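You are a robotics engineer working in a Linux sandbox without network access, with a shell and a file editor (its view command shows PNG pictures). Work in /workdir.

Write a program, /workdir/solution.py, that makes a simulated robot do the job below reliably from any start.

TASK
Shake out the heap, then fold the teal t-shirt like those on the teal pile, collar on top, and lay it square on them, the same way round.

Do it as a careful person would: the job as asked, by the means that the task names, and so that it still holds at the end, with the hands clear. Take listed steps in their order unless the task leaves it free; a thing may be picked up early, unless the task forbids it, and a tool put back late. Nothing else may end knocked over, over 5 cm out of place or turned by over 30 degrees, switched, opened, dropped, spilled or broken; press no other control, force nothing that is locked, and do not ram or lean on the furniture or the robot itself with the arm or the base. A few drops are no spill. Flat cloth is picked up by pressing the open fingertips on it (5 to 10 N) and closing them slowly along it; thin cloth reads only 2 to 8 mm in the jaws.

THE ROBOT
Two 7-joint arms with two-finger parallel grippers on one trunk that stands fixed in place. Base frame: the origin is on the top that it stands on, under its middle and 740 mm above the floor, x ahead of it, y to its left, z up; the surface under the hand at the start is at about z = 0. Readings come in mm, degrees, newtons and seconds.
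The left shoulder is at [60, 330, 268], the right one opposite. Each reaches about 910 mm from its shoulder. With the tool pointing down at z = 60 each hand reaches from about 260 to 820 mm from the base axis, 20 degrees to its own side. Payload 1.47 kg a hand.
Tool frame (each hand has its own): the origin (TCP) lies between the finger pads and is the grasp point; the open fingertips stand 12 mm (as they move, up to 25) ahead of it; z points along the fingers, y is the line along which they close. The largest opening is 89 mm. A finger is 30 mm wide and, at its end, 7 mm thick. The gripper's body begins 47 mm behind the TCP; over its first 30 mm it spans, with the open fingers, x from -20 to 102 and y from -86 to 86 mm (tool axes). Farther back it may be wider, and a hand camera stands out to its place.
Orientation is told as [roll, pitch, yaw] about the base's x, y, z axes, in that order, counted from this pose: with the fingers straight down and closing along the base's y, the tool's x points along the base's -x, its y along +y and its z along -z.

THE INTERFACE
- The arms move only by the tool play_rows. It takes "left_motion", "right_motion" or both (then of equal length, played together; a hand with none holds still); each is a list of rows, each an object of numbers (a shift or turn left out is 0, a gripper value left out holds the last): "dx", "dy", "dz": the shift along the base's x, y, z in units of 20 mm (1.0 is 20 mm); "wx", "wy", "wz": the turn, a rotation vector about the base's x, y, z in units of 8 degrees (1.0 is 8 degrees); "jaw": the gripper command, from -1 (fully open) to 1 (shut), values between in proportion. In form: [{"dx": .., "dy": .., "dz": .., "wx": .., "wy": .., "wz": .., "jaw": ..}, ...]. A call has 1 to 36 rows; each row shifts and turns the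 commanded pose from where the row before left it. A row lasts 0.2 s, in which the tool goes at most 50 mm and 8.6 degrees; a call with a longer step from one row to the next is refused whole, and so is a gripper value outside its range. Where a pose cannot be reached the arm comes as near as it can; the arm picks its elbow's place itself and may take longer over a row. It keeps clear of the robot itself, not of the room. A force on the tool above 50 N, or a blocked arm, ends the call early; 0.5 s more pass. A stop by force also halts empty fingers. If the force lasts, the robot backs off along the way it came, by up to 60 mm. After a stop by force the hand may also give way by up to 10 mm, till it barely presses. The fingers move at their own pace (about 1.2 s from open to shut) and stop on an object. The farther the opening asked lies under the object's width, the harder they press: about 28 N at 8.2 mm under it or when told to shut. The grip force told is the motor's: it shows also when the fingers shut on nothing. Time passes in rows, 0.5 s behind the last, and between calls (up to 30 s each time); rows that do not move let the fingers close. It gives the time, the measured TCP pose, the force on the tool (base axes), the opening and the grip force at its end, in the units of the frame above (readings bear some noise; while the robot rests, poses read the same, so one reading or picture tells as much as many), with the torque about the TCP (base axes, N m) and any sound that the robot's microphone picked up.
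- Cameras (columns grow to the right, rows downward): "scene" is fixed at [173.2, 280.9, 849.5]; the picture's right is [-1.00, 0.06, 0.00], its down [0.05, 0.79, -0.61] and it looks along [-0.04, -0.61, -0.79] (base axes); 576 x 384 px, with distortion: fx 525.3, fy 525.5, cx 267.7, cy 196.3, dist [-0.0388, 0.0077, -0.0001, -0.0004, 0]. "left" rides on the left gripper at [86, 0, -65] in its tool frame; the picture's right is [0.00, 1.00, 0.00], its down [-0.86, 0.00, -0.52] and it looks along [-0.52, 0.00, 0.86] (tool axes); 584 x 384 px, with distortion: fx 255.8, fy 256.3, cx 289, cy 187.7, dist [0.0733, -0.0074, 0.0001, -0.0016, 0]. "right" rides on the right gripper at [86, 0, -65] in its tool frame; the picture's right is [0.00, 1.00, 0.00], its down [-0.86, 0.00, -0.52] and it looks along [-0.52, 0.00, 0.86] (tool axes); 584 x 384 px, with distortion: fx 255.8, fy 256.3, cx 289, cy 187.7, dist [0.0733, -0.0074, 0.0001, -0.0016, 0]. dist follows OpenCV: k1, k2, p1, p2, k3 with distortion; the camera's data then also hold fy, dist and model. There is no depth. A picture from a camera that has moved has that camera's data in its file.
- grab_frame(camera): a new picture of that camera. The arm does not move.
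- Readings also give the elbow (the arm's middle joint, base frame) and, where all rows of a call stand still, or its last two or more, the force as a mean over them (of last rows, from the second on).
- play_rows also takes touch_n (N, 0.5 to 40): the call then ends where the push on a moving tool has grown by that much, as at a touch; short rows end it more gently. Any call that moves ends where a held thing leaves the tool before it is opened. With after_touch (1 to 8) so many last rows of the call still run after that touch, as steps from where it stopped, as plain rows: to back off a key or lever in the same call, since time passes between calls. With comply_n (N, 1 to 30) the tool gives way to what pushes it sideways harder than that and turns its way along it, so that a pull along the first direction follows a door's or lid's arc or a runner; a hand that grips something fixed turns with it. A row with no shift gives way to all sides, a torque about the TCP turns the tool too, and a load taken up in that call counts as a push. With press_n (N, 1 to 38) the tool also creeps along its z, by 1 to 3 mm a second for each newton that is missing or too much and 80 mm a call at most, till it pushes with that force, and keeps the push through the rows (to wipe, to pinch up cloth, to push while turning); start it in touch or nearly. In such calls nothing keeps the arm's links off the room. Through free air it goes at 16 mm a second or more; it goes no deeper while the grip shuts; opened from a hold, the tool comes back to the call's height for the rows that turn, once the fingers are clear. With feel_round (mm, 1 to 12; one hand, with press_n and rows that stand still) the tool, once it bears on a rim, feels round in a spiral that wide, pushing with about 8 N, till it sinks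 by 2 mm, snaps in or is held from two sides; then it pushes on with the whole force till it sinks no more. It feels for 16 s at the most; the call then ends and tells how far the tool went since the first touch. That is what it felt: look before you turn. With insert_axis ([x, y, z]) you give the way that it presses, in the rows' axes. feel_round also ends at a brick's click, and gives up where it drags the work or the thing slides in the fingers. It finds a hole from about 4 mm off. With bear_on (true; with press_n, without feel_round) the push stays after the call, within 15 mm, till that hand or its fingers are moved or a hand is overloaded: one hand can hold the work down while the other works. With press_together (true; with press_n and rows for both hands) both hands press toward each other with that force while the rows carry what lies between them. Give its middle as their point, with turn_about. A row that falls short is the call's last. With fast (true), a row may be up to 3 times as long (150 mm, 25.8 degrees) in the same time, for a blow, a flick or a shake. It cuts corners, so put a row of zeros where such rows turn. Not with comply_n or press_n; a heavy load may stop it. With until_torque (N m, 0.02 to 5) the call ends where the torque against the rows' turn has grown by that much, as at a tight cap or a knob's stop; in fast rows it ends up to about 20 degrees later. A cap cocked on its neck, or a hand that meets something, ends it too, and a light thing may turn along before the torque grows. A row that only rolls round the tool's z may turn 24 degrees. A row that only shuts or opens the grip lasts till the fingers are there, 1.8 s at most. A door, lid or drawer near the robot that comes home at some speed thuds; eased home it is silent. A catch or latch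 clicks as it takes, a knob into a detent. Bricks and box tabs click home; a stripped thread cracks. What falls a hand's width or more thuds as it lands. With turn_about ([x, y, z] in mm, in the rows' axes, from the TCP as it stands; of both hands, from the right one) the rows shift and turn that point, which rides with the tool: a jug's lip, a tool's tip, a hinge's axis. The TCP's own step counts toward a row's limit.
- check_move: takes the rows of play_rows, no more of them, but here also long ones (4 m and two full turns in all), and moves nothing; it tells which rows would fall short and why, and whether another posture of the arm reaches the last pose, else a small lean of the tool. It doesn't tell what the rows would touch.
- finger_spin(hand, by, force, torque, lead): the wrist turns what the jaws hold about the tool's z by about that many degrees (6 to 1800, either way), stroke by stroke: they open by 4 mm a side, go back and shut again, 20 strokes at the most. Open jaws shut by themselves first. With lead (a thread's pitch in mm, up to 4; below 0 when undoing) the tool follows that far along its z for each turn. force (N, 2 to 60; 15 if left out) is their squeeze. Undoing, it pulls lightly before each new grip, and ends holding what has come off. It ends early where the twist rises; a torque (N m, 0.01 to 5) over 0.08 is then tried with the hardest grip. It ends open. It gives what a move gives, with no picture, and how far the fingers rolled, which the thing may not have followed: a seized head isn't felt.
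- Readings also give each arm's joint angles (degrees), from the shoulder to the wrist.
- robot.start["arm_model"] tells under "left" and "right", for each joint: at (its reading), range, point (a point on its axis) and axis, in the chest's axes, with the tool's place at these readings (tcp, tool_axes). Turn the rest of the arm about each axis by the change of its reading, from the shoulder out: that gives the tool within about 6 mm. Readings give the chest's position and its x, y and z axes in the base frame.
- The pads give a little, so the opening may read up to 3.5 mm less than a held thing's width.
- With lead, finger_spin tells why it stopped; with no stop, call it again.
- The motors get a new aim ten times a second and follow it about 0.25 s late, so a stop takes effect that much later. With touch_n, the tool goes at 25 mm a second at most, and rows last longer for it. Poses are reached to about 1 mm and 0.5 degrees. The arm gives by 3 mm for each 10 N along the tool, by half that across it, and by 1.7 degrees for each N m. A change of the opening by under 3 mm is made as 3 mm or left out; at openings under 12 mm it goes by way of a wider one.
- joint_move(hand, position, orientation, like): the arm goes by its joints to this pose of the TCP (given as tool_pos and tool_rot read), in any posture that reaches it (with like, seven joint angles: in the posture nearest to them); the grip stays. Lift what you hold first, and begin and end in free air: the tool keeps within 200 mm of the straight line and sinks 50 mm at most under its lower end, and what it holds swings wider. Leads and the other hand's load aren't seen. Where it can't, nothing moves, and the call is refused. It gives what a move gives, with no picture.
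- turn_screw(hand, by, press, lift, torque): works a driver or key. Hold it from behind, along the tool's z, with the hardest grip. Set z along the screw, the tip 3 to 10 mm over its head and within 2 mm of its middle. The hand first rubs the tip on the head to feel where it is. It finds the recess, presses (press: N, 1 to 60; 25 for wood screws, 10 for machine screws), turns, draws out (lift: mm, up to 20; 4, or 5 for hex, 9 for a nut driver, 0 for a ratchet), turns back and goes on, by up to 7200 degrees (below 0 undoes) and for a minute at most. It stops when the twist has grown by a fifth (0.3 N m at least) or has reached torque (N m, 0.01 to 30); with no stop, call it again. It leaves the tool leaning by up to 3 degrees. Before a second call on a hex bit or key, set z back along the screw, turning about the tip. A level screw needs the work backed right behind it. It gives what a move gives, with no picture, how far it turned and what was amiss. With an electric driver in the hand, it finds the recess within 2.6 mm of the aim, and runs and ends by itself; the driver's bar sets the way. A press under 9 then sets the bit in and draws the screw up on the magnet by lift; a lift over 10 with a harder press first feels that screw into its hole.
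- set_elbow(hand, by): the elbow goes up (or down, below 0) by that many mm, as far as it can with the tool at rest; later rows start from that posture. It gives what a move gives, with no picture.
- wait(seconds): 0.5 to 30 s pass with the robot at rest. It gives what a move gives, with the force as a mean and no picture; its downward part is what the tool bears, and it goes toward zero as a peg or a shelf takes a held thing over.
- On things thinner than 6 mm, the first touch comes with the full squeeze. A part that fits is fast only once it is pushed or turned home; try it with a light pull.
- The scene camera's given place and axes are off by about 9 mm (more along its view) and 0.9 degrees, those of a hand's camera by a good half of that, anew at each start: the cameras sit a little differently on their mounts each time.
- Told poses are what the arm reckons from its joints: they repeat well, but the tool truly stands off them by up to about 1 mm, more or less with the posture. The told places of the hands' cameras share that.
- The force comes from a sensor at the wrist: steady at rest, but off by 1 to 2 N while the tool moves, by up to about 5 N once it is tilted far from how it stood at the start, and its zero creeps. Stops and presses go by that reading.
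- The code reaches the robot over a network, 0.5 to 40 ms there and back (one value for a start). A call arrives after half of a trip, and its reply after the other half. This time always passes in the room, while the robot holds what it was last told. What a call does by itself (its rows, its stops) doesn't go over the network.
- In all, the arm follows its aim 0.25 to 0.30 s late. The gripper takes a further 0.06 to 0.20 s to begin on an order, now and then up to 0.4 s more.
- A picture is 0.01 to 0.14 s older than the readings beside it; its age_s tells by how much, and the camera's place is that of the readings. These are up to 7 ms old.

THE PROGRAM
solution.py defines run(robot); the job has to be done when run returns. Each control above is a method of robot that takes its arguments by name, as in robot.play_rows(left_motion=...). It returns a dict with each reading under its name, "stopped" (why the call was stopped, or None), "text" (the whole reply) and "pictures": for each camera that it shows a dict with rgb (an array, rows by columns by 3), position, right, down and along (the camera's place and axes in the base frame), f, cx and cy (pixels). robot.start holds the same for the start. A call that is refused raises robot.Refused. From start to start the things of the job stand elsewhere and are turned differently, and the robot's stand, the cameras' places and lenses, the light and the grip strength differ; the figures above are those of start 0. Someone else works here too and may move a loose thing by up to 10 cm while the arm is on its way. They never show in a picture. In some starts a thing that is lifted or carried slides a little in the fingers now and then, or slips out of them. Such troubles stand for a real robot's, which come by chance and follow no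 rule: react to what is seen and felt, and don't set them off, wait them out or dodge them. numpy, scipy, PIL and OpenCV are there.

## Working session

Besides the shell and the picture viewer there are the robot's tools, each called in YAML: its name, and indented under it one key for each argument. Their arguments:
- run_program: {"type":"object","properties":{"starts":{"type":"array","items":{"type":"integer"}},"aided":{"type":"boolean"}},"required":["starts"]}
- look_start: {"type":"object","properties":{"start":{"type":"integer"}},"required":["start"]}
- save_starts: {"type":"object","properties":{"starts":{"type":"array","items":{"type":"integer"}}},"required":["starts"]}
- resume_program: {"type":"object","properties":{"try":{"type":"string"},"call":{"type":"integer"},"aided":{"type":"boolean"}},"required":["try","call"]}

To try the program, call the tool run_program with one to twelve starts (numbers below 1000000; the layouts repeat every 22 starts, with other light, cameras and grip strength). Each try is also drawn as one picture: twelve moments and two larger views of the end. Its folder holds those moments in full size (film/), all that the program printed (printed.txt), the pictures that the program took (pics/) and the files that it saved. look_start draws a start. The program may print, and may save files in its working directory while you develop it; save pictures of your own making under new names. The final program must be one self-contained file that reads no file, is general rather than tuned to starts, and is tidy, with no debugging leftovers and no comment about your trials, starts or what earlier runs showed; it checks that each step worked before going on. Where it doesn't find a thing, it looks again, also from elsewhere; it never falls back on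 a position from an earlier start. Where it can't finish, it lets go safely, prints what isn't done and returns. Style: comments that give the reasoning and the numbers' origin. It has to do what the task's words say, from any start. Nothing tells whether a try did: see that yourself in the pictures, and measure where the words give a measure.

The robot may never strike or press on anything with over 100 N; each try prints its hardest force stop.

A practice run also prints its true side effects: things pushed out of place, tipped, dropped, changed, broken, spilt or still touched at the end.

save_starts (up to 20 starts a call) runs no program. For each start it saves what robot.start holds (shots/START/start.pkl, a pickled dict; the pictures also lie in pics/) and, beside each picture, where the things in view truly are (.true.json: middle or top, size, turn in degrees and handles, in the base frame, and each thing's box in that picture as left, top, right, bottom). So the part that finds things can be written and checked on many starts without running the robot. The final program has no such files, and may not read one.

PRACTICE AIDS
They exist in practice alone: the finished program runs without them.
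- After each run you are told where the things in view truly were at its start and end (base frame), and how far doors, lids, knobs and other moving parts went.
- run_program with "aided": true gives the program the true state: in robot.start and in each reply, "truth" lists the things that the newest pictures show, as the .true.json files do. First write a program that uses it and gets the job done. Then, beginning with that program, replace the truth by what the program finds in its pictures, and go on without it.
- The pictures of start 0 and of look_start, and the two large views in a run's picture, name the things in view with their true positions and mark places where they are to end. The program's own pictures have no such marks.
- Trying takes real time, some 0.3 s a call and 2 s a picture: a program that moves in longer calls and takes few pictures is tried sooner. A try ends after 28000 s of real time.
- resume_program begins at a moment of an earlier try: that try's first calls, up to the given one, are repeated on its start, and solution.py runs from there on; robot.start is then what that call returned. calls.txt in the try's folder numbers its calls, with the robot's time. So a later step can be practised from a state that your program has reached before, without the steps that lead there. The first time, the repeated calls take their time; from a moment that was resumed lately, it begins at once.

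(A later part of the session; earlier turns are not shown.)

View /workdir/pics/m0.png

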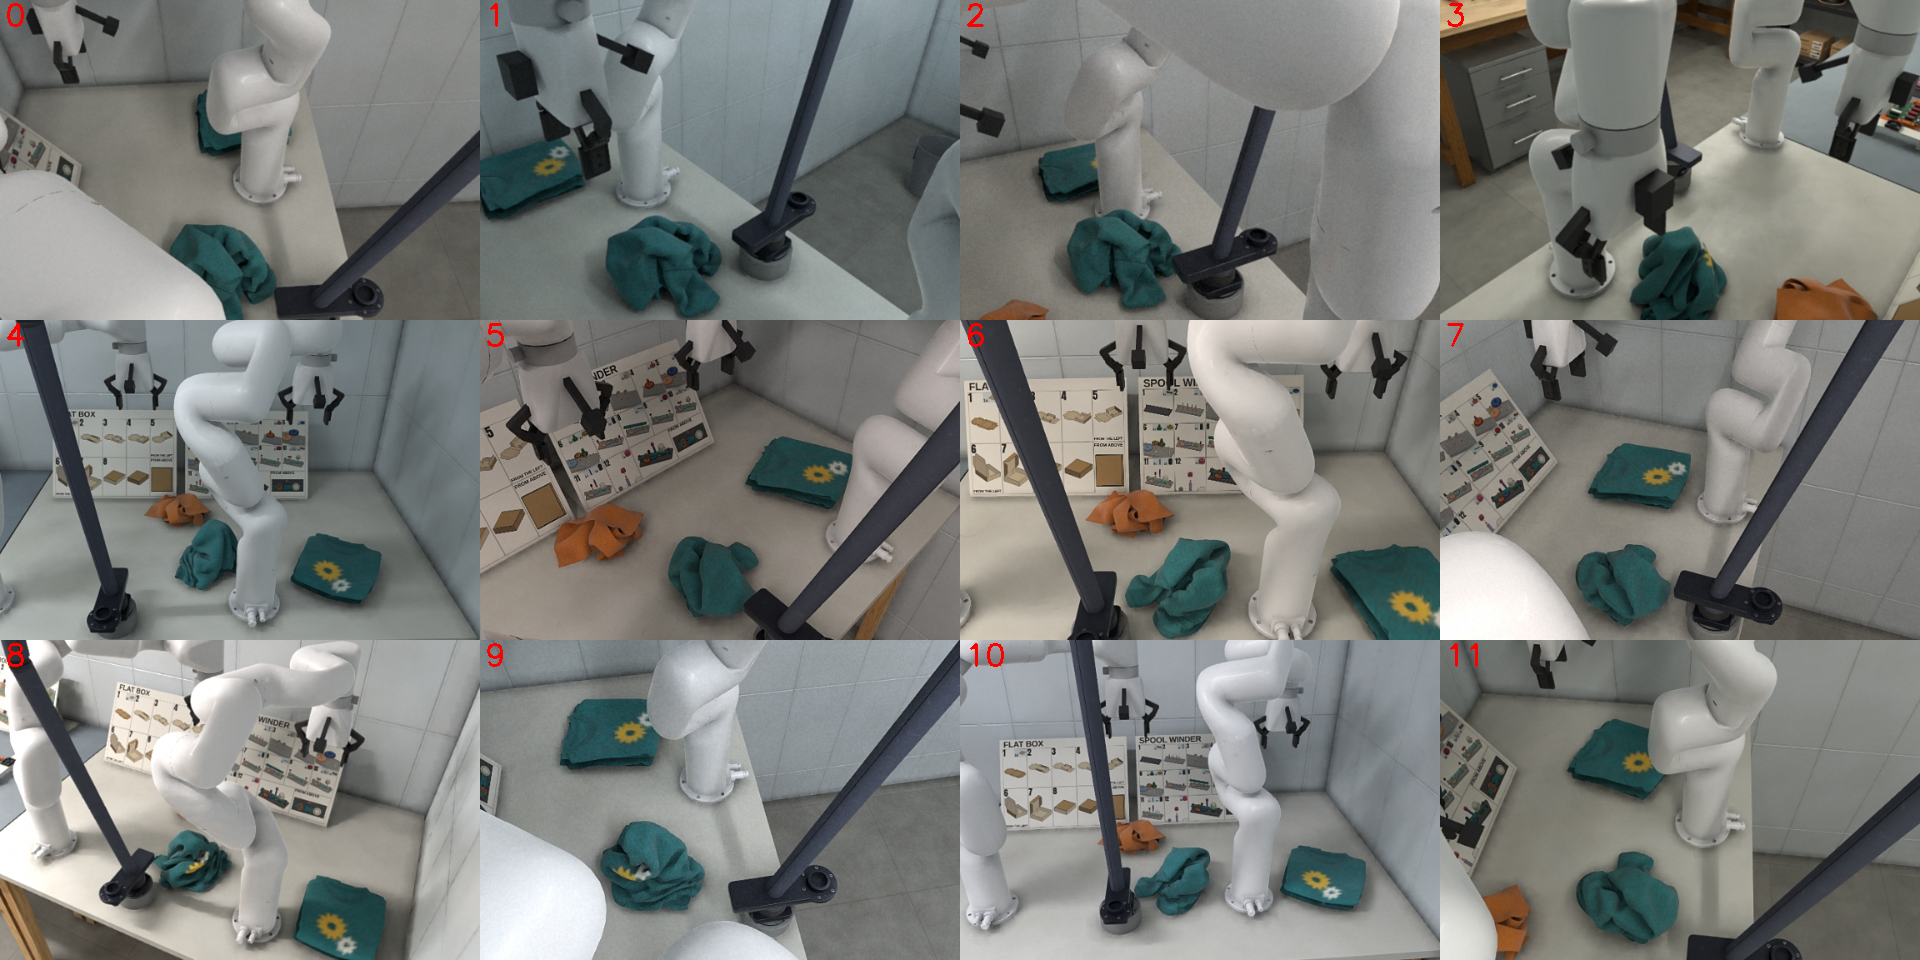

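View /workdir/pics/m1.png

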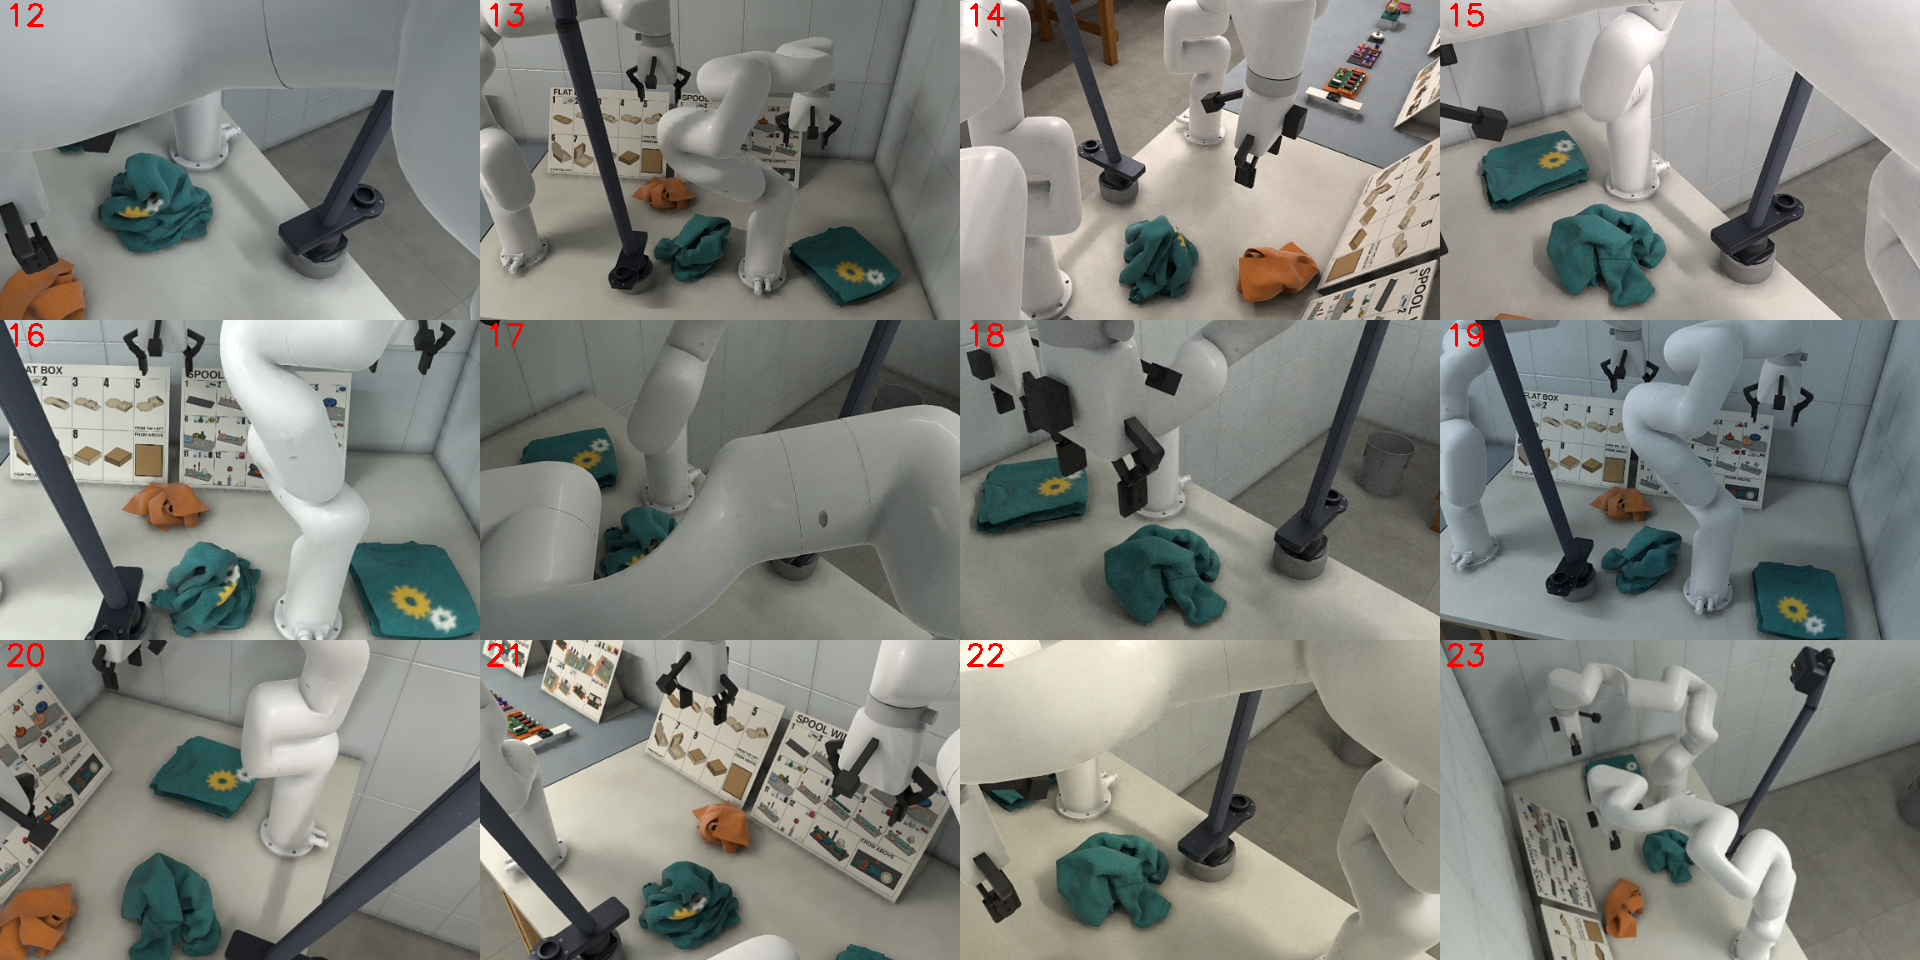

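View /workdir/runs/002_start1/pics/000_scene.png

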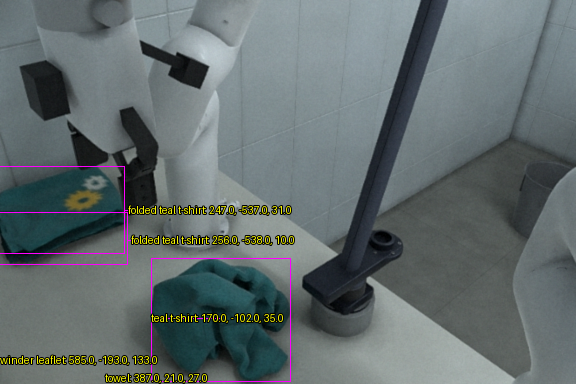

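```bash
cd /workdir; cat > solution.py <<'EOF'
import numpy as np, time, os, pickle
from scipy.spatial.transform import Rotation as Rot
R0=np.diag([-1.,1,-1])
def rot(r,p,y): return Rot.from_euler('xyz',[r,p,y],degrees=True).as_matrix()@R0
class B:
    def __init__(s,robot): s.r=robot; s.last=robot.start
    def pose(s,h): return np.array(s.last[h+'_tool_pos']),rot(*s.last[h+'_tool_rot'])
    def go(s,**t):
        d={}
        n=1
        for h,(p,R) in t.items():
            p0,Ra=s.pose(h); dp=np.array(p)-p0; w=Rot.from_matrix(R@Ra.T).as_rotvec(degrees=True)
            d[h]=(dp,w); n=max(n,int(np.ceil(np.linalg.norm(dp)/45)),int(np.ceil(np.linalg.norm(w)/8)))
        a={h+'_motion':[dict(zip(('dx','dy','dz','wx','wy','wz'),map(float,np.r_[dp/n/20,w/n/8])))]*n for h,(dp,w) in d.items()}
        t0=time.time()
        s.last=s.r.play_rows(**a)
        print('go',n,time.time()-t0,s.last['text'],list(s.last['pictures']) if 'pictures' in s.last else None)
    def pic(s,c):
        t0=time.time(); r=s.r.grab_frame(camera=c); print('pic',time.time()-t0,r['text'],list(r)); return r
def run(robot):
    print(os.getcwd(),[a for a in dir(robot) if not a.startswith('_')])
    b=B(robot)
    b.go(left=([330,150,520],rot(0,25,0)),right=([300,-420,450],rot(0,25,0)))
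    b.pic('left');b.pic('right');b.pic('scene')
    b.go(left=([250,0,560],rot(0,35,0)),right=([230,-560,300],rot(0,31,0)))
    b.pic('left');r=b.pic('right')
    print(r.get('truth'))
    print(robot.check_move(left_motion=[{'dz':15}])['text'])
EOF
```

```text
(no output)
```

run_program:
  starts: [2]
  aided: true

```text
start 2: the program ran to its end; ended at 5 s after 8 calls; force stops 0; side effects: none; picture: runs/004_start2/film.png
truly, at the start (base frame, mm): teal t-shirt middle [120.0, -152.0, 35.0], its own corners (two of the hem, then the upper outer ends) [[145.0, -213.0, 1.0], [97.0, -162.0, 1.0], [130.0, -45.0, 1.0], [159.0, -128.0, 1.0]], the middle of its top edge [141.0, -137.0, 77.0], 17% lying open; towel middle [337.0, -28.0, 27.0], its own corners [[277.0, -28.0, 1.0], [339.0, -98.0, 19.0], [274.0, -50.0, 50.0], [343.0, 95.0, 1.0]], 22% lying open; winder leaflet middle [535.0, -243.0, 133.0], turned -90.0 degrees; box leaflet middle [535.0, 207.0, 133.0], turned -90.0 degrees; folded teal t-shirt middle [90.0, -528.0, 31.0], turned -88.0 degrees; folded teal t-shirt middle [99.0, -522.0, 10.0], turned -90.0 degrees
truly, at the end (base frame, mm): teal t-shirt middle [120.0, -152.0, 35.0], its own corners (two of the hem, then the upper outer ends) [[145.0, -213.0, 1.0], [97.0, -162.0, 1.0], [130.0, -45.0, 1.0], [159.0, -128.0, 1.0]], the middle of its top edge [141.0, -137.0, 77.0], 17% lying open; folded teal t-shirt middle [90.0, -528.0, 31.0], turned -88.0 degrees; folded teal t-shirt middle [99.0, -522.0, 10.0], turned -90.0 degrees
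.1]
right_tool_rot: [0.0, 24.8, 0.1]
right_contact_force: [-0.1, 0.2, 0.0]
right_moment: [-0.04, -0.02, 0.02]
right_finger_gap: 88.8
right_grip_force: 0.1
right_joint angles: [-60.1, -22.2, 33.4, 96.7, -0.6, 123.8, 148.7]
right_elbow: [49.8, -255.0, 555.9]
left joints allow a turn about the tool's z of: [20.0, -320.0]
right joints allow a turn about the tool's z of: [130.0, -340.0]
chest position: [-0.1, 0.1, 268.0]
chest axes: [[1.0, 0.0, -0.0001], [0.0, 1.0, 0.0], [0.0001, 0.0, 1.0]] []
pic 1.0727932453155518 taken ['stopped', 'text', 'taken', 'truth', 'pictures']
pic 0.5174241065979004 taken ['stopped', 'text', 'taken', 'truth', 'pictures']
pic 0.43004488945007324 taken ['stopped', 'text', 'taken', 'truth', 'pictures']
go 5 1.6398167610168457 clock: 4.5
left_tool_pos: [250.0, 1.0, 560.9]
left_tool_rot: [0.0, 35.5, 0.1]
left_contact_force: [0.0, -0.2, -0.6]
left_moment: [0.03, 0.07, -0.01]
left_finger_gap: 88.8
left_grip_force: 0.0
left_joint angles: [37.7, 29.3, 4.0, 21.9, 43.7, 149.2, -104.1]
left_elbow: [206.7, 211.9, 497.9]
right_tool_pos: [231.2, -559.7, 301.1]
right_tool_rot: [-0.1, 31.3, 0.1]
right_contact_force: [0.1, 0.4, -0.1]
right_moment: [-0.07, 0.02, 0.04]
right_finger_gap: 88.8
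right_grip_force: 0.0
right_joint angles: [-63.3, -20.3, 22.5, 124.6, -13.6, 97.2, 137.3]
right_elbow: [53.0, -271.0, 560.2]
left joints allow a turn about the tool's z of: [80.0, -280.0]
right joints allow a turn about the tool's z of: [40.0, -320.0]
chest position: [-0.1, 0.1, 268.0]
chest axes: [[1.0, 0.0, 0.0], [0.0, 1.0, 0.0], [0.0, 0.0, 1.0]] []
pic 0.6257691383361816 taken ['stopped', 'text', 'taken', 'truth', 'pictures']
pic 0.6494767665863037 taken ['stopped', 'text', 'taken', 'truth', 'pictures']
[{'name': 'teal t-shirt', 'centre': [120.0, -152.0, 35.0], 'corners': [[5.0, -123.0, 3.0], [171.0, -238.0, 61.0], [216.0, -155.0, 33.0], [101.0, -29.0, 5.0]], 'top_z': 103.0, 'own_corners': [[145.0, -213.0, 1.0], [97.0, -162.0, 1.0], [130.0, -45.0, 1.0], [159.0, -128.0, 1.0]], 'lies_open': 0.17, 'neck': [141.0, -137.0, 77.0]}, {'name': 'folded teal t-shirt', 'centre': [90.0, -528.0, 31.0], 'size': [215.0, 244.0, 21.0], 'yaw': -88.0, 'tilt': 0, 'foot_top_z': [21.0, 41.0]}, {'name': 'folded teal t-shirt', 'centre': [99.0, -522.0, 10.0], 'size': [215.0, 244.0, 21.0], 'yaw': -90.0, 'tilt': 0, 'foot_top_z': [-2.0, 22.0]}]
left hand would fall short: row 1 (row 1: the arm is stretched; short by 300.0 mm and 0.0 degrees; no clear posture reaches the last pose from here)
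```

```bash
cd /workdir; ls -R runs/004_start2; head -c 1200 runs/004_start2/printed.txt; cat runs/004_start2/calls.txt
python3 -c "
import cv2,glob,numpy as np
fs=sorted(glob.glob('runs/004_start2/pics/*.png'));print(fs)
ims=[cv2.resize(cv2.imread(f),(876,576)) for f in fs if 'scene' not in f and '000' not in f]
cv2.imwrite('pics/a.png',np.vstack([np.hstack(ims[:2]),np.hstack(ims[2:4])]))"
```

```text
runs/004_start2:
calls.txt
film
film.png
pics
printed.txt
solution.py

runs/004_start2/film:
00_0s.png
01_0s.png
02_0s.png
03_2s.png
04_2s.png
05_2s.png
06_2s.png
07_2s.png
08_2s.png
09_5s.png
10_5s.png
11_5s.png

runs/004_start2/pics:
000_left.json
000_left.png
000_right.json
000_right.png
000_scene.json
000_scene.png
002_left.json
002_left.png
003_right.json
003_right.png
004_scene.json
004_scene.png
006_left.json
006_left.png
007_right.json
007_right.png
/workdir/runs/004_start2 ['Refused', 'start']
go 7 0.9936637878417969 clock: 2.0
left_tool_pos: [329.8, 149.3, 519.3]
left_tool_rot: [0.0, 24.5, 0.1]
left_contact_force: [0.5, 0.0, -0.8]
left_moment: [0.0, 0.1, 0.0]
left_finger_gap: 88.8
left_grip_force: 0.1
left_joint angles: [31.2, 2.2, -7.5, 63.5, 14.3, 136.2, -147.9]
left_elbow: [117.8, 302.9, 558.8]
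right_tool_pos: [299.5, -420.3, 449.1]
right_tool_rot: [0.0, 24.8, 0.1]
right_contact_force: [-0.1, 0.2, 0.0]
right_moment: [-0.04, -0.02, 0.02]
right_finger_gap: 88.8
right_grip_force: 0.1
right_joint angles: [-60.1, -22.2, 33.4, 96.7, -0.6, 123.8, 148.7]
right_elbow: [49.8, -255.0, 555.9]
left joints allow a turn about the tool's z of: [20.0, -320.0]
right joints allow a turn about the tool's z of: [130.0, -340.0]
chest position: [-0.1, 0.1, 268.0]
chest axes: [[1.0, 0.0, -0.0001], [0.0, 1.0, 0.0], [0.0001, 0.0, 1.0]] []
pic 1.0727932453155518 taken ['stopped', 'text', 'taken', 'truth', 'pictures']
pic 0.5174241065979004 taken ['stopped', 'text', 'taken', 'truth', 'pictures']
pic 0.43004488945007324 taken ['stopped', 'text', 'taken', 'truth', 'pictures']
go 5 1.6398167610168457 clock: 4.5
left_tool_pos: [250.0, 1.0, 560.9]
left_t1 2.0 s play_rows
2 2.0 s grab_frame
3 2.0 s grab_frame
4 2.1 s grab_frame
5 4.5 s play_rows
6 4.5 s grab_frame
7 4.5 s grab_frame
8 4.6 s check_move
['runs/004_start2/pics/000_left.png', 'runs/004_start2/pics/000_right.png', 'runs/004_start2/pics/000_scene.png', 'runs/004_start2/pics/002_left.png', 'runs/004_start2/pics/003_right.png', 'runs/004_start2/pics/004_scene.png', 'runs/004_start2/pics/006_left.png', 'runs/004_start2/pics/007_right.png']
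```

View /workdir/runs/004_start2/film.png

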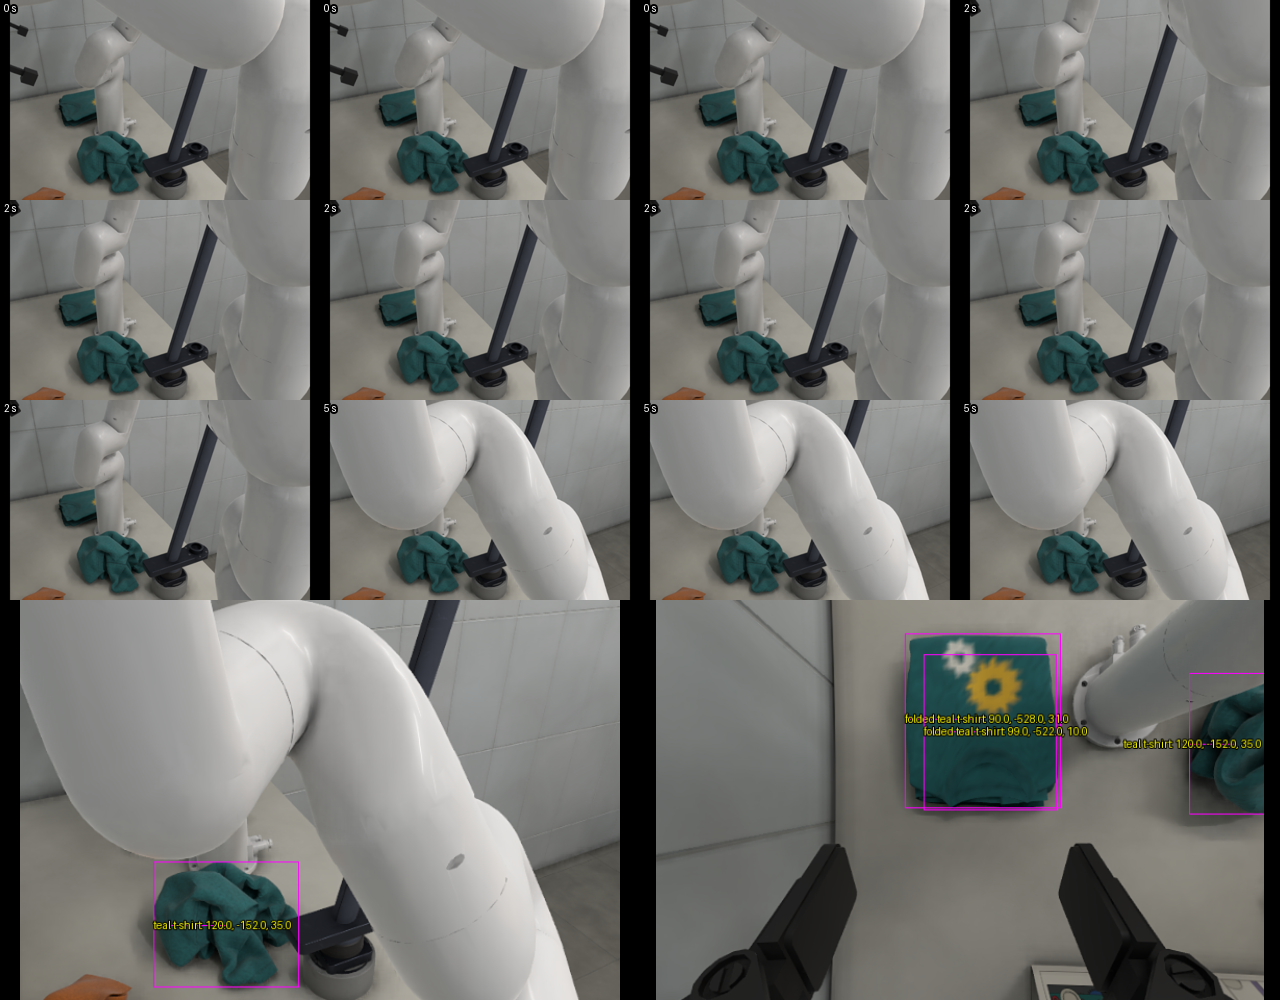

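View /workdir/pics/a.png

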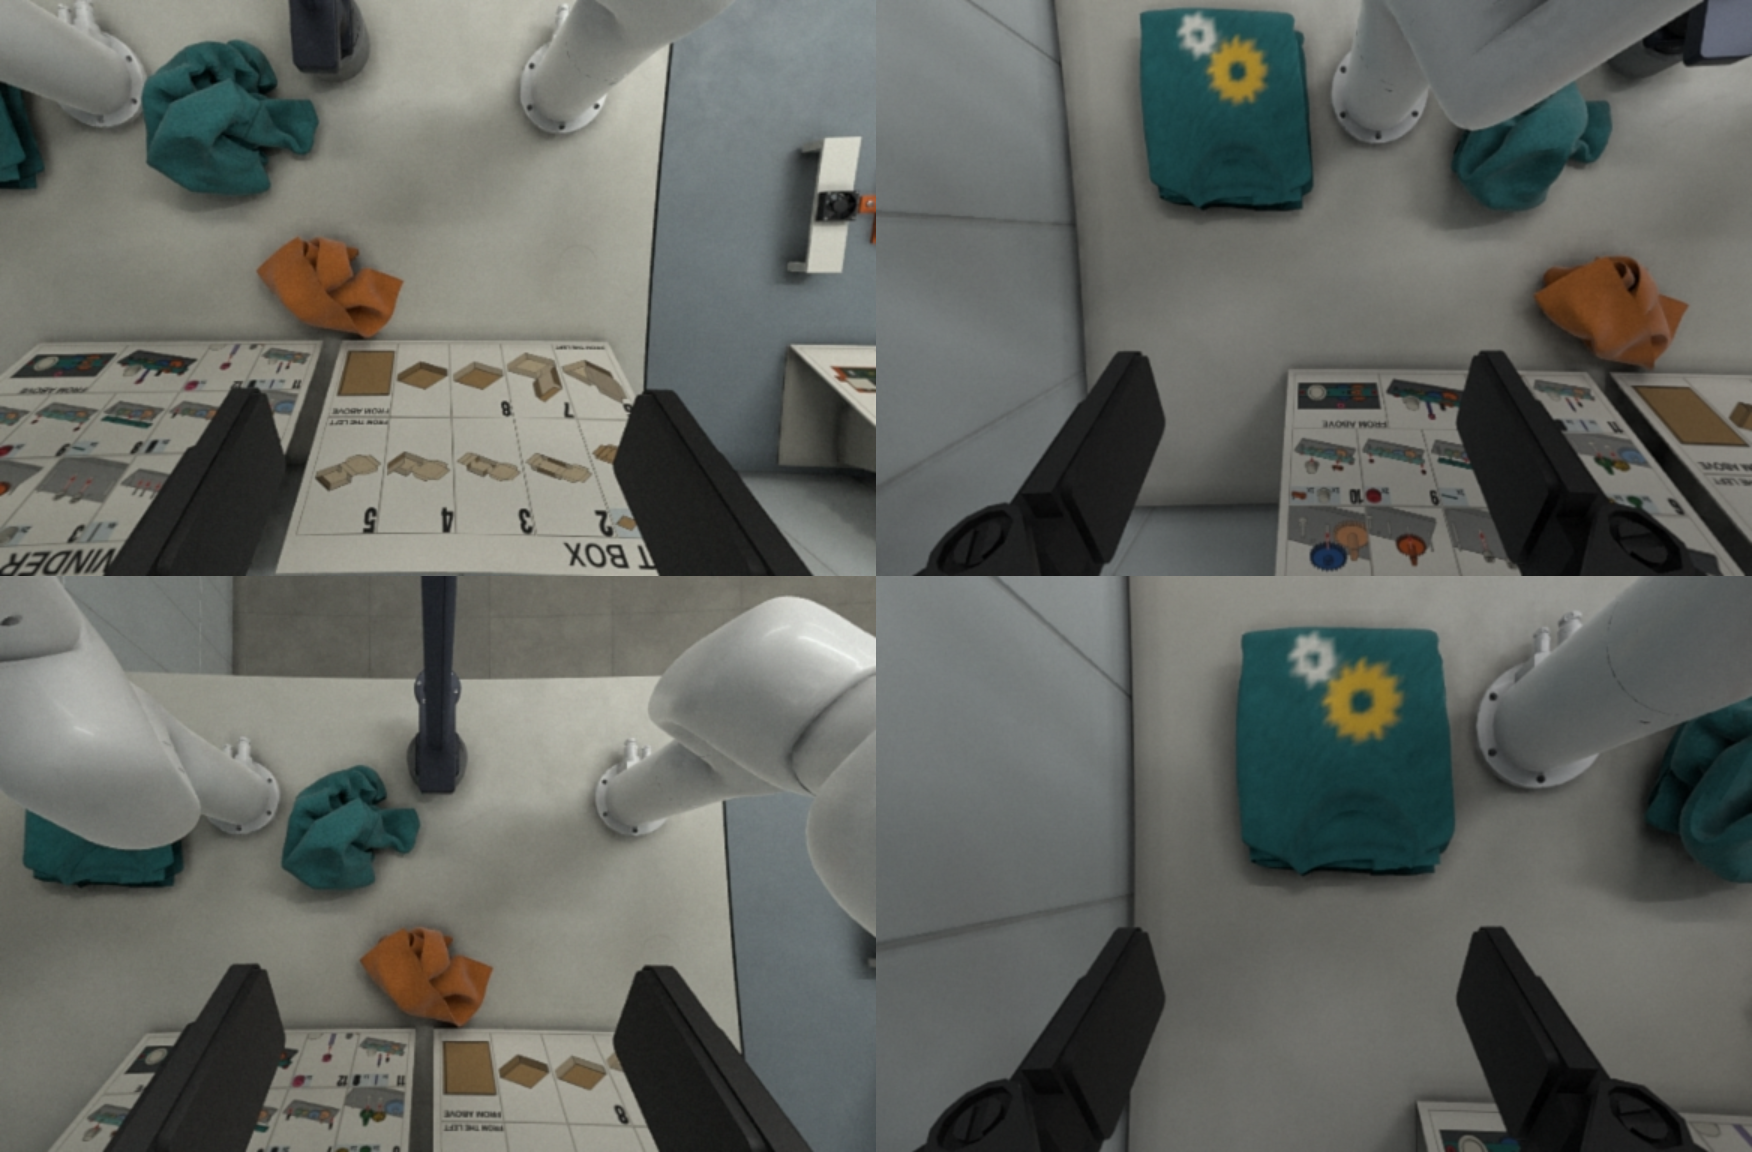

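```bash
mkdir -p /workdir/dev; cd /workdir/dev; cat > vis.py <<'EOF'
import numpy as np, cv2, json, glob, os
def load(f):
    c=json.load(open(f.replace('.png','.json')))
    c={k:(np.array(v) if isinstance(v,list) else v) for k,v in c.items()}
    c['rgb']=cv2.imread(f)[:,:,::-1].copy(); return c
def project(c,P):
    d=np.asarray(P,float)-c['position']
    z=d@c['along']; x=d@c['right']/z; y=d@c['down']/z
    k1,k2,p1,p2,k3=c['dist']; r2=x*x+y*y; g=1+k1*r2+k2*r2*r2+k3*r2**3
    u=(x*g+2*p1*x*y+p2*(r2+2*x*x))*c['f']+c['cx']; v=(y*g+p1*(r2+2*y*y)+2*p2*x*y)*c['fy']+c['cy']
    bad=(z<=0)|(r2>3.2)
    return np.stack([np.where(bad,-1e4,u),np.where(bad,-1e4,v)],-1)
def ortho(c,z=0,x=(-200,700),y=(-800,550),s=1.5,grid=True):
    xs=np.arange(x[1],x[0],-s); ys=np.arange(y[1],y[0],-s)
    X,Y=np.meshgrid(xs,ys,indexing='ij')
    uv=project(c,np.stack([X,Y,np.full_like(X,z)],-1)).astype(np.float32)
    im=cv2.remap(c['rgb'][:,:,::-1].copy(),uv[...,0],uv[...,1],cv2.INTER_CUBIC)
    if grid:
        for gx in range(-200,801,100):
            r=int((x[1]-gx)/s)
            if 0<=r<im.shape[0]: im[r,::4]=(0,0,255); cv2.putText(im,str(gx),(0,r),0,.4,(0,0,255))
        for gy in range(-900,701,100):
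            r=int((y[1]-gy)/s)
            if 0<=r<im.shape[1]: im[::4,r]=(0,0,255); cv2.putText(im,str(gy),(r,12),0,.4,(0,0,255))
    return im
def sheet(ims,cols,out,w=None,labels=None):
    if w: ims=[cv2.resize(i,(w,int(i.shape[0]*w/i.shape[1])),interpolation=cv2.INTER_AREA if w<i.shape[1] else cv2.INTER_CUBIC) for i in ims]
    H=max(i.shape[0] for i in ims);W=max(i.shape[1] for i in ims)
    rows=(len(ims)+cols-1)//cols
    S=np.zeros((rows*H,cols*W,3),np.uint8)
    for k,i in enumerate(ims):
        if i.ndim==2: i=cv2.cvtColor(i,cv2.COLOR_GRAY2BGR)
        r,c=divmod(k,cols); S[r*H:r*H+i.shape[0],c*W:c*W+i.shape[1]]=i
        if labels: cv2.putText(S,labels[k],(c*W+3,r*H+16),0,.55,(0,255,255),2)
    cv2.imwrite(out,S)
if __name__=='__main__':
    import sys
    run=glob.glob(f'/workdir/runs/{sys.argv[1]}*')[0]
    lo=int(sys.argv[2]) if len(sys.argv)>2 else 1; hi=int(sys.argv[3]) if len(sys.argv)>3 else 9999
    cols=int(sys.argv[4]) if len(sys.argv)>4 else 3
    fs=[f for f in sorted(glob.glob(run+'/pics/*.png')) if lo<=int(os.path.basename(f).split('_')[0])<=hi]
    sheet([cv2.imread(f) for f in fs],cols,'/workdir/pics/a.png',w=min(584,1600//cols),labels=[os.path.basename(f)[:-4] for f in fs])
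    print(len(fs))
EOF
python3 -c "
from vis import *
cv2.imwrite('../pics/a.png',ortho(load('../runs/004_start2/pics/006_left.png')))"
```

```text
(no output)
```

View /workdir/pics/a.png

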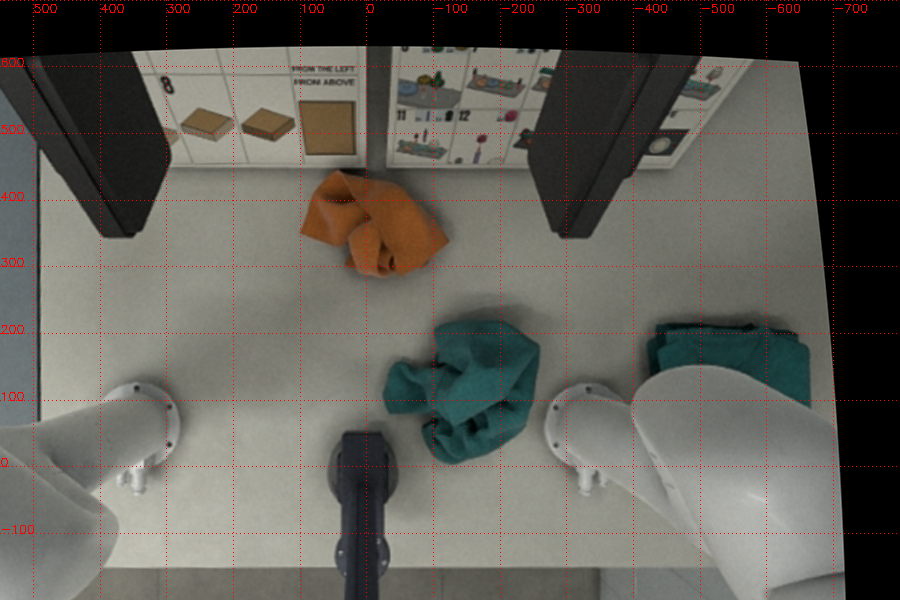

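```bash
cd /workdir/dev; cat > bot.py <<'EOF'
import numpy as np, time, os, pickle
from scipy.spatial.transform import Rotation as Rot
R0=np.diag([-1.,1,-1])
def rot(r,p,y): return Rot.from_euler('xyz',[r,p,y],degrees=True).as_matrix()@R0
def aim(z,x):
    z=np.array(z,float); z/=np.linalg.norm(z); x=np.array(x,float); x-=z*(x@z); x/=np.linalg.norm(x)
    return np.stack([x,np.cross(z,x),z],1)
CAM_P=np.array([86.,0,-65]); CAM_R=np.array([[0,1,0],[-.8556,0,-.5176],[-.5176,0,.8556]]).T
def campose(pos,target,down):
    al=np.array(target,float)-pos; al/=np.linalg.norm(al); d=np.array(down,float); d-=al*(d@al); d/=np.linalg.norm(d)
    C=np.stack([np.cross(d,al),d,al],1); R=C@CAM_R.T
    return np.array(pos)-R@CAM_P,R
def jaw(mm): return float(np.clip(1-2*mm/88.8,-1,1))
K=('dx','dy','dz','wx','wy','wz')
class B:
    def __init__(s,robot): s.r=robot; s.last=robot.start; s.t0=time.time()
    def pose(s,h): return np.array(s.last[h+'_tool_pos']),rot(*s.last[h+'_tool_rot'])
    def log(s,tag):
        l=s.last
        print(f"[{time.time()-s.t0:.0f}|{l['clock']}] {tag}",'STOP '+str(l['stopped']) if l['stopped'] else '')
        for h in('left','right'): print('    ',h[0],l[h+'_tool_pos'],l[h+'_tool_rot'],'F',l[h+'_contact_force'],'gap',l[h+'_finger_gap'],l[h+'_grip_force'],l[h+'_joint angles'])
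        ex=[x for x in l['text'].split('\n') if not x.startswith(('left_','right_','chest','clock','left joints','right joints'))]
        if ex: print('    ',ex)
    def play(s,tag='',**a):
        s.last=s.r.play_rows(**a); s.log(tag); return s.last
    def path(s,step=45,tag='',opts={},**t):
        # t[h] = list of (p,R,jaw) way points, equal length
        cur={h:s.pose(h) for h in t}; rows={h:[] for h in t}
        for k in range(len(next(iter(t.values())))):
            d={};n=1
            for h in t:
                w_=t[h][k]; p=np.array(w_[0],float) if w_[0] is not None else cur[h][0]; R=w_[1] if len(w_)>1 and w_[1] is not None else cur[h][1]
                dp=p-cur[h][0]; w=Rot.from_matrix(R@cur[h][1].T).as_rotvec(degrees=True)
                d[h]=(dp,w,w_[2] if len(w_)>2 else None); cur[h]=(p,R)
                n=max(n,int(np.ceil(np.linalg.norm(dp)/step)),int(np.ceil(np.linalg.norm(w)/8)))
            for h,(dp,w,j) in d.items():
                r=dict(zip(K,map(float,np.r_[dp/n/20,w/n/8])))
                if j is not None: r['jaw']=jaw(j)
                rows[h]+=[r]*n
        N=len(next(iter(rows.values())))
        for i in range(0,N,36):
            s.play(tag,**{h+'_motion':rows[h][i:i+36] for h in rows},**opts)
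            if s.last['stopped']: break
    def go(s,step=45,tag='',opts={},**t): s.path(step,tag,opts,**{h:[v] for h,v in t.items()})
    def grip(s,h,mm): s.play('grip',**{h+'_motion':[{'jaw':jaw(mm)}]})
    def jm(s,h,p,R,like=None):
        e=Rot.from_matrix(R@R0).as_euler('xyz',degrees=True)
        kw={'like':list(map(float,like))} if like is not None else {}
        try: s.last=s.r.joint_move(hand=h,position=list(map(float,p)),orientation=list(map(float,e)),**kw); s.log('jm')
        except s.r.Refused as x: print('REFUSED',x)
    def pic(s,c):
        r=s.r.grab_frame(camera=c)
        for t in r.get('truth') or []:
            if t['name']=='teal t-shirt': print('  truth',t)
        s.truth=r.get('truth')
        return r['pictures'][c]
EOF
cd ..; cat > solution.py <<'EOF'
import sys; sys.path.insert(0,'/workdir/dev')
from bot import *
def run(robot):
    b=B(robot)
    b.go(left=([330,250,400],rot(0,0,0)),right=([230,-127,250],rot(0,0,30)))
    b.go(right=([230,-127,70],None))
    b.grip('right',0)
    b.go(right=([300,-127,400],None))
    b.pic('scene')
    b.go(right=([330,-100,640],None),left=campose([330,330,420],[330,-100,350],[0,0,-1]))
    b.pic('left');b.pic('scene')
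    b.play('shake',right_motion=[{'dz':-4},{},{'dz':4},{}]*3,fast=True)
    b.pic('left');b.pic('scene')
    b.last=robot.wait(seconds=2);b.log('wait')
    b.pic('left');b.pic('right')
EOF
```

```text
(no output)
```

run_program:
  starts: [9]
  aided: true

```text
start 9: the program ran to its end; ended at 26 s after 14 calls; force stops 0; side effects: fair tee is still touched; picture: runs/005_start9/film.png
truly, at the start (base frame, mm): teal t-shirt middle [210.0, -127.0, 36.0], its own corners (two of the hem, then the upper outer ends) [[137.0, -123.0, 3.0], [222.0, -106.0, 20.0], [226.0, -228.0, 1.0], [156.0, -50.0, 1.0]], the middle of its top edge [303.0, -175.0, 3.0], 17% lying open; towel middle [437.0, -28.0, 27.0], its own corners [[377.0, -28.0, 1.0], [439.0, -98.0, 19.0], [374.0, -50.0, 50.0], [443.0, 95.0, 1.0]], 22% lying open; folded teal t-shirt middle [266.0, -506.0, 31.0], turned -98.0 degrees; box leaflet middle [635.0, 207.0, 133.0], turned -90.0 degrees; winder leaflet middle [635.0, -243.0, 133.0], turned -90.0 degrees; folded teal t-shirt middle [275.0, -510.0, 10.0], turned -100.0 degrees
truly, at the end (base frame, mm): teal t-shirt middle [318.0, -108.0, 526.0], its own corners (two of the hem, then the upper outer ends) [[253.0, -149.0, 425.0], [312.0, -96.0, 499.0], [343.0, -178.0, 464.0], [325.0, -60.0, 345.0]], the middle of its top edge [396.0, -169.0, 514.0], 13% lying open; box leaflet middle [635.0, 207.0, 133.0], turned -90.0 degrees; towel middle [437.0, -28.0, 27.0], its own corners [[377.0, -28.0, 1.0], [439.0, -98.0, 19.0], [374.0, -50.0, 50.0], [443.0, 95.0, 1.0]], 22% lying open
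 'top_z': 648.0, 'own_corners': [[253.0, -155.0, 428.0], [309.0, -97.0, 501.0], [340.0, -181.0, 468.0], [315.0, -59.0, 349.0]], 'lies_open': 0.13, 'neck': [398.0, -169.0, 516.0]}
  truth {'name': 'teal t-shirt', 'centre': [316.0, -110.0, 528.0], 'corners': [[222.0, -92.0, 488.0], [255.0, -174.0, 450.0], [413.0, -162.0, 512.0], [399.0, -55.0, 447.0]], 'top_z': 648.0, 'own_corners': [[253.0, -154.0, 428.0], [309.0, -97.0, 501.0], [340.0, -180.0, 468.0], [316.0, -64.0, 349.0]], 'lies_open': 0.13, 'neck': [398.0, -169.0, 515.0]}
[129|23.8] shake 
     l [330.4, 238.7, 368.9] [-139.7, 75.4, -58.2] F [-0.4, 0.0, -0.1] gap 88.8 0.0 [8.3, -9.8, -39.1, 142.9, 64.2, 121.4, -146.0]
     r [326.0, -103.6, 607.6] [0.0, -0.2, 30.0] F [0.1, -0.2, -0.5] gap 10.5 28.3 [-113.7, -25.2, 81.5, 20.5, 58.5, 150.2, 171.7]
  truth {'name': 'teal t-shirt', 'centre': [318.0, -108.0, 526.0], 'corners': [[220.0, -102.0, 480.0], [252.0, -171.0, 448.0], [411.0, -163.0, 509.0], [417.0, -57.0, 452.0]], 'top_z': 647.0, 'own_corners': [[254.0, -152.0, 425.0], [312.0, -96.0, 499.0], [342.0, -179.0, 464.0], [329.0, -66.0, 344.0]], 'lies_open': 0.13, 'neck': [396.0, -169.0, 514.0]}
  truth {'name': 'teal t-shirt', 'centre': [318.0, -109.0, 526.0], 'corners': [[219.0, -102.0, 480.0], [251.0, -171.0, 448.0], [414.0, -162.0, 511.0], [403.0, -50.0, 446.0]], 'top_z': 647.0, 'own_corners': [[253.0, -153.0, 425.0], [311.0, -97.0, 499.0], [343.0, -179.0, 465.0], [325.0, -62.0, 345.0]], 'lies_open': 0.13, 'neck': [399.0, -168.0, 514.0]}
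[150|26.4] wait 
     l [330.4, 238.9, 368.8] [-139.6, 75.5, -58.2] F [-0.3, 0.1, -0.2] gap 88.8 0.1 [8.2, -9.7, -39.1, 142.9, 64.2, 121.4, -146.0]
     r [326.0, -103.3, 607.7] [0.0, -0.2, 30.0] F [0.1, -0.2, -0.6] gap 10.5 27.4 [-113.5, -25.2, 81.2, 20.6, 58.6, 150.2, 171.7]
  truth {'name': 'teal t-shirt', 'centre': [318.0, -108.0, 526.0], 'corners': [[220.0, -103.0, 480.0], [254.0, -169.0, 447.0], [410.0, -163.0, 509.0], [404.0, -50.0, 447.0]], 'top_z': 647.0, 'own_corners': [[253.0, -149.0, 425.0], [312.0, -96.0, 499.0], [343.0, -178.0, 464.0], [325.0, -60.0, 345.0]], 'lies_open': 0.13, 'neck': [396.0, -169.0, 514.0]}
  truth {'name': 'teal t-shirt', 'centre': [318.0, -108.0, 526.0], 'corners': [[220.0, -103.0, 480.0], [254.0, -169.0, 447.0], [410.0, -163.0, 509.0], [404.0, -50.0, 447.0]], 'top_z': 647.0, 'own_corners': [[253.0, -149.0, 425.0], [312.0, -96.0, 499.0], [343.0, -178.0, 464.0], [325.0, -60.0, 345.0]], 'lies_open': 0.13, 'neck': [396.0, -169.0, 514.0]}
```

```bash
cd /workdir; grep -v truth runs/005*/printed.txt | cut -c1-220; python3 dev/vis.py 005
```

```text
[2|3.3]  
     l [330.2, 249.5, 400.4] [0.0, 0.0, 0.0] F [0.0, -0.1, 0.1] gap 88.8 0.1 [20.7, -35.6, -2.5, 120.0, -1.5, 95.6, -161.5]
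     r [230.7, -126.6, 250.2] [0.2, 0.2, 29.8] F [0.4, 0.4, 0.3] gap 88.8 0.0 [-21.7, -71.5, 44.8, 144.8, 42.5, 97.7, 152.7]
[5|5.2]  
     l [330.2, 249.4, 400.4] [0.0, 0.0, 0.0] F [0.0, 0.0, 0.0] gap 88.8 0.2 [20.7, -35.6, -2.5, 120.0, -1.5, 95.5, -161.5]
     r [229.7, -127.3, 70.7] [0.2, 0.4, 29.8] F [-0.1, 0.2, 0.6] gap 88.8 0.1 [-9.5, -49.3, 68.8, 164.3, 58.1, 56.8, 158.4]
[30|8.6] grip 
     l [330.2, 249.4, 400.4] [0.0, 0.0, 0.0] F [0.0, 0.0, -0.1] gap 88.8 0.0 [20.7, -35.6, -2.5, 120.0, -1.5, 95.6, -161.5]
     r [229.5, -127.1, 70.2] [0.1, -0.1, 30.1] F [0.2, -0.1, 0.8] gap 10.8 27.4 [-8.9, -49.5, 68.9, 164.6, 58.6, 56.4, 158.3]
[45|10.7]  
     l [330.2, 249.4, 400.4] [0.0, 0.0, 0.0] F [0.1, 0.0, -0.1] gap 88.8 0.0 [20.7, -35.6, -2.5, 120.0, -1.5, 95.6, -161.5]
     r [299.3, -127.7, 400.1] [0.1, -0.1, 30.0] F [0.2, 0.2, -0.7] gap 10.8 27.5 [-20.8, -42.5, 35.9, 114.7, 23.9, 100.8, 162.0]
[68|14.3]  
     l [330.7, 239.1, 368.9] [-140.0, 75.4, -58.5] F [-0.5, 0.0, -0.2] gap 88.8 0.0 [8.2, -9.7, -39.2, 142.9, 64.3, 121.5, -146.0]
     r [325.6, -103.8, 608.8] [0.1, -0.1, 30.2] F [0.3, 0.1, -0.4] gap 10.8 28.4 [-111.5, -21.8, 98.3, 22.7, 42.3, 146.6, 174.5]
     ['right hand out of reach, approached as far as the arm can: row 15 (row 15: joint 7 at its end (1 is at the shoulder); short by 3.0 mm and 0.0 degrees)']
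[129|23.8] shake 
     l [330.4, 238.7, 368.9] [-139.7, 75.4, -58.2] F [-0.4, 0.0, -0.1] gap 88.8 0.0 [8.3, -9.8, -39.1, 142.9, 64.2, 121.4, -146.0]
     r [326.0, -103.6, 607.6] [0.0, -0.2, 30.0] F [0.1, -0.2, -0.5] gap 10.5 28.3 [-113.7, -25.2, 81.5, 20.5, 58.5, 150.2, 171.7]
[150|26.4] wait 
     l [330.4, 238.9, 368.8] [-139.6, 75.5, -58.2] F [-0.3, 0.1, -0.2] gap 88.8 0.1 [8.2, -9.7, -39.1, 142.9, 64.2, 121.4, -146.0]
     r [326.0, -103.3, 607.7] [0.0, -0.2, 30.0] F [0.1, -0.2, -0.6] gap 10.5 27.4 [-113.5, -25.2, 81.2, 20.6, 58.6, 150.2, 171.7]
7
```

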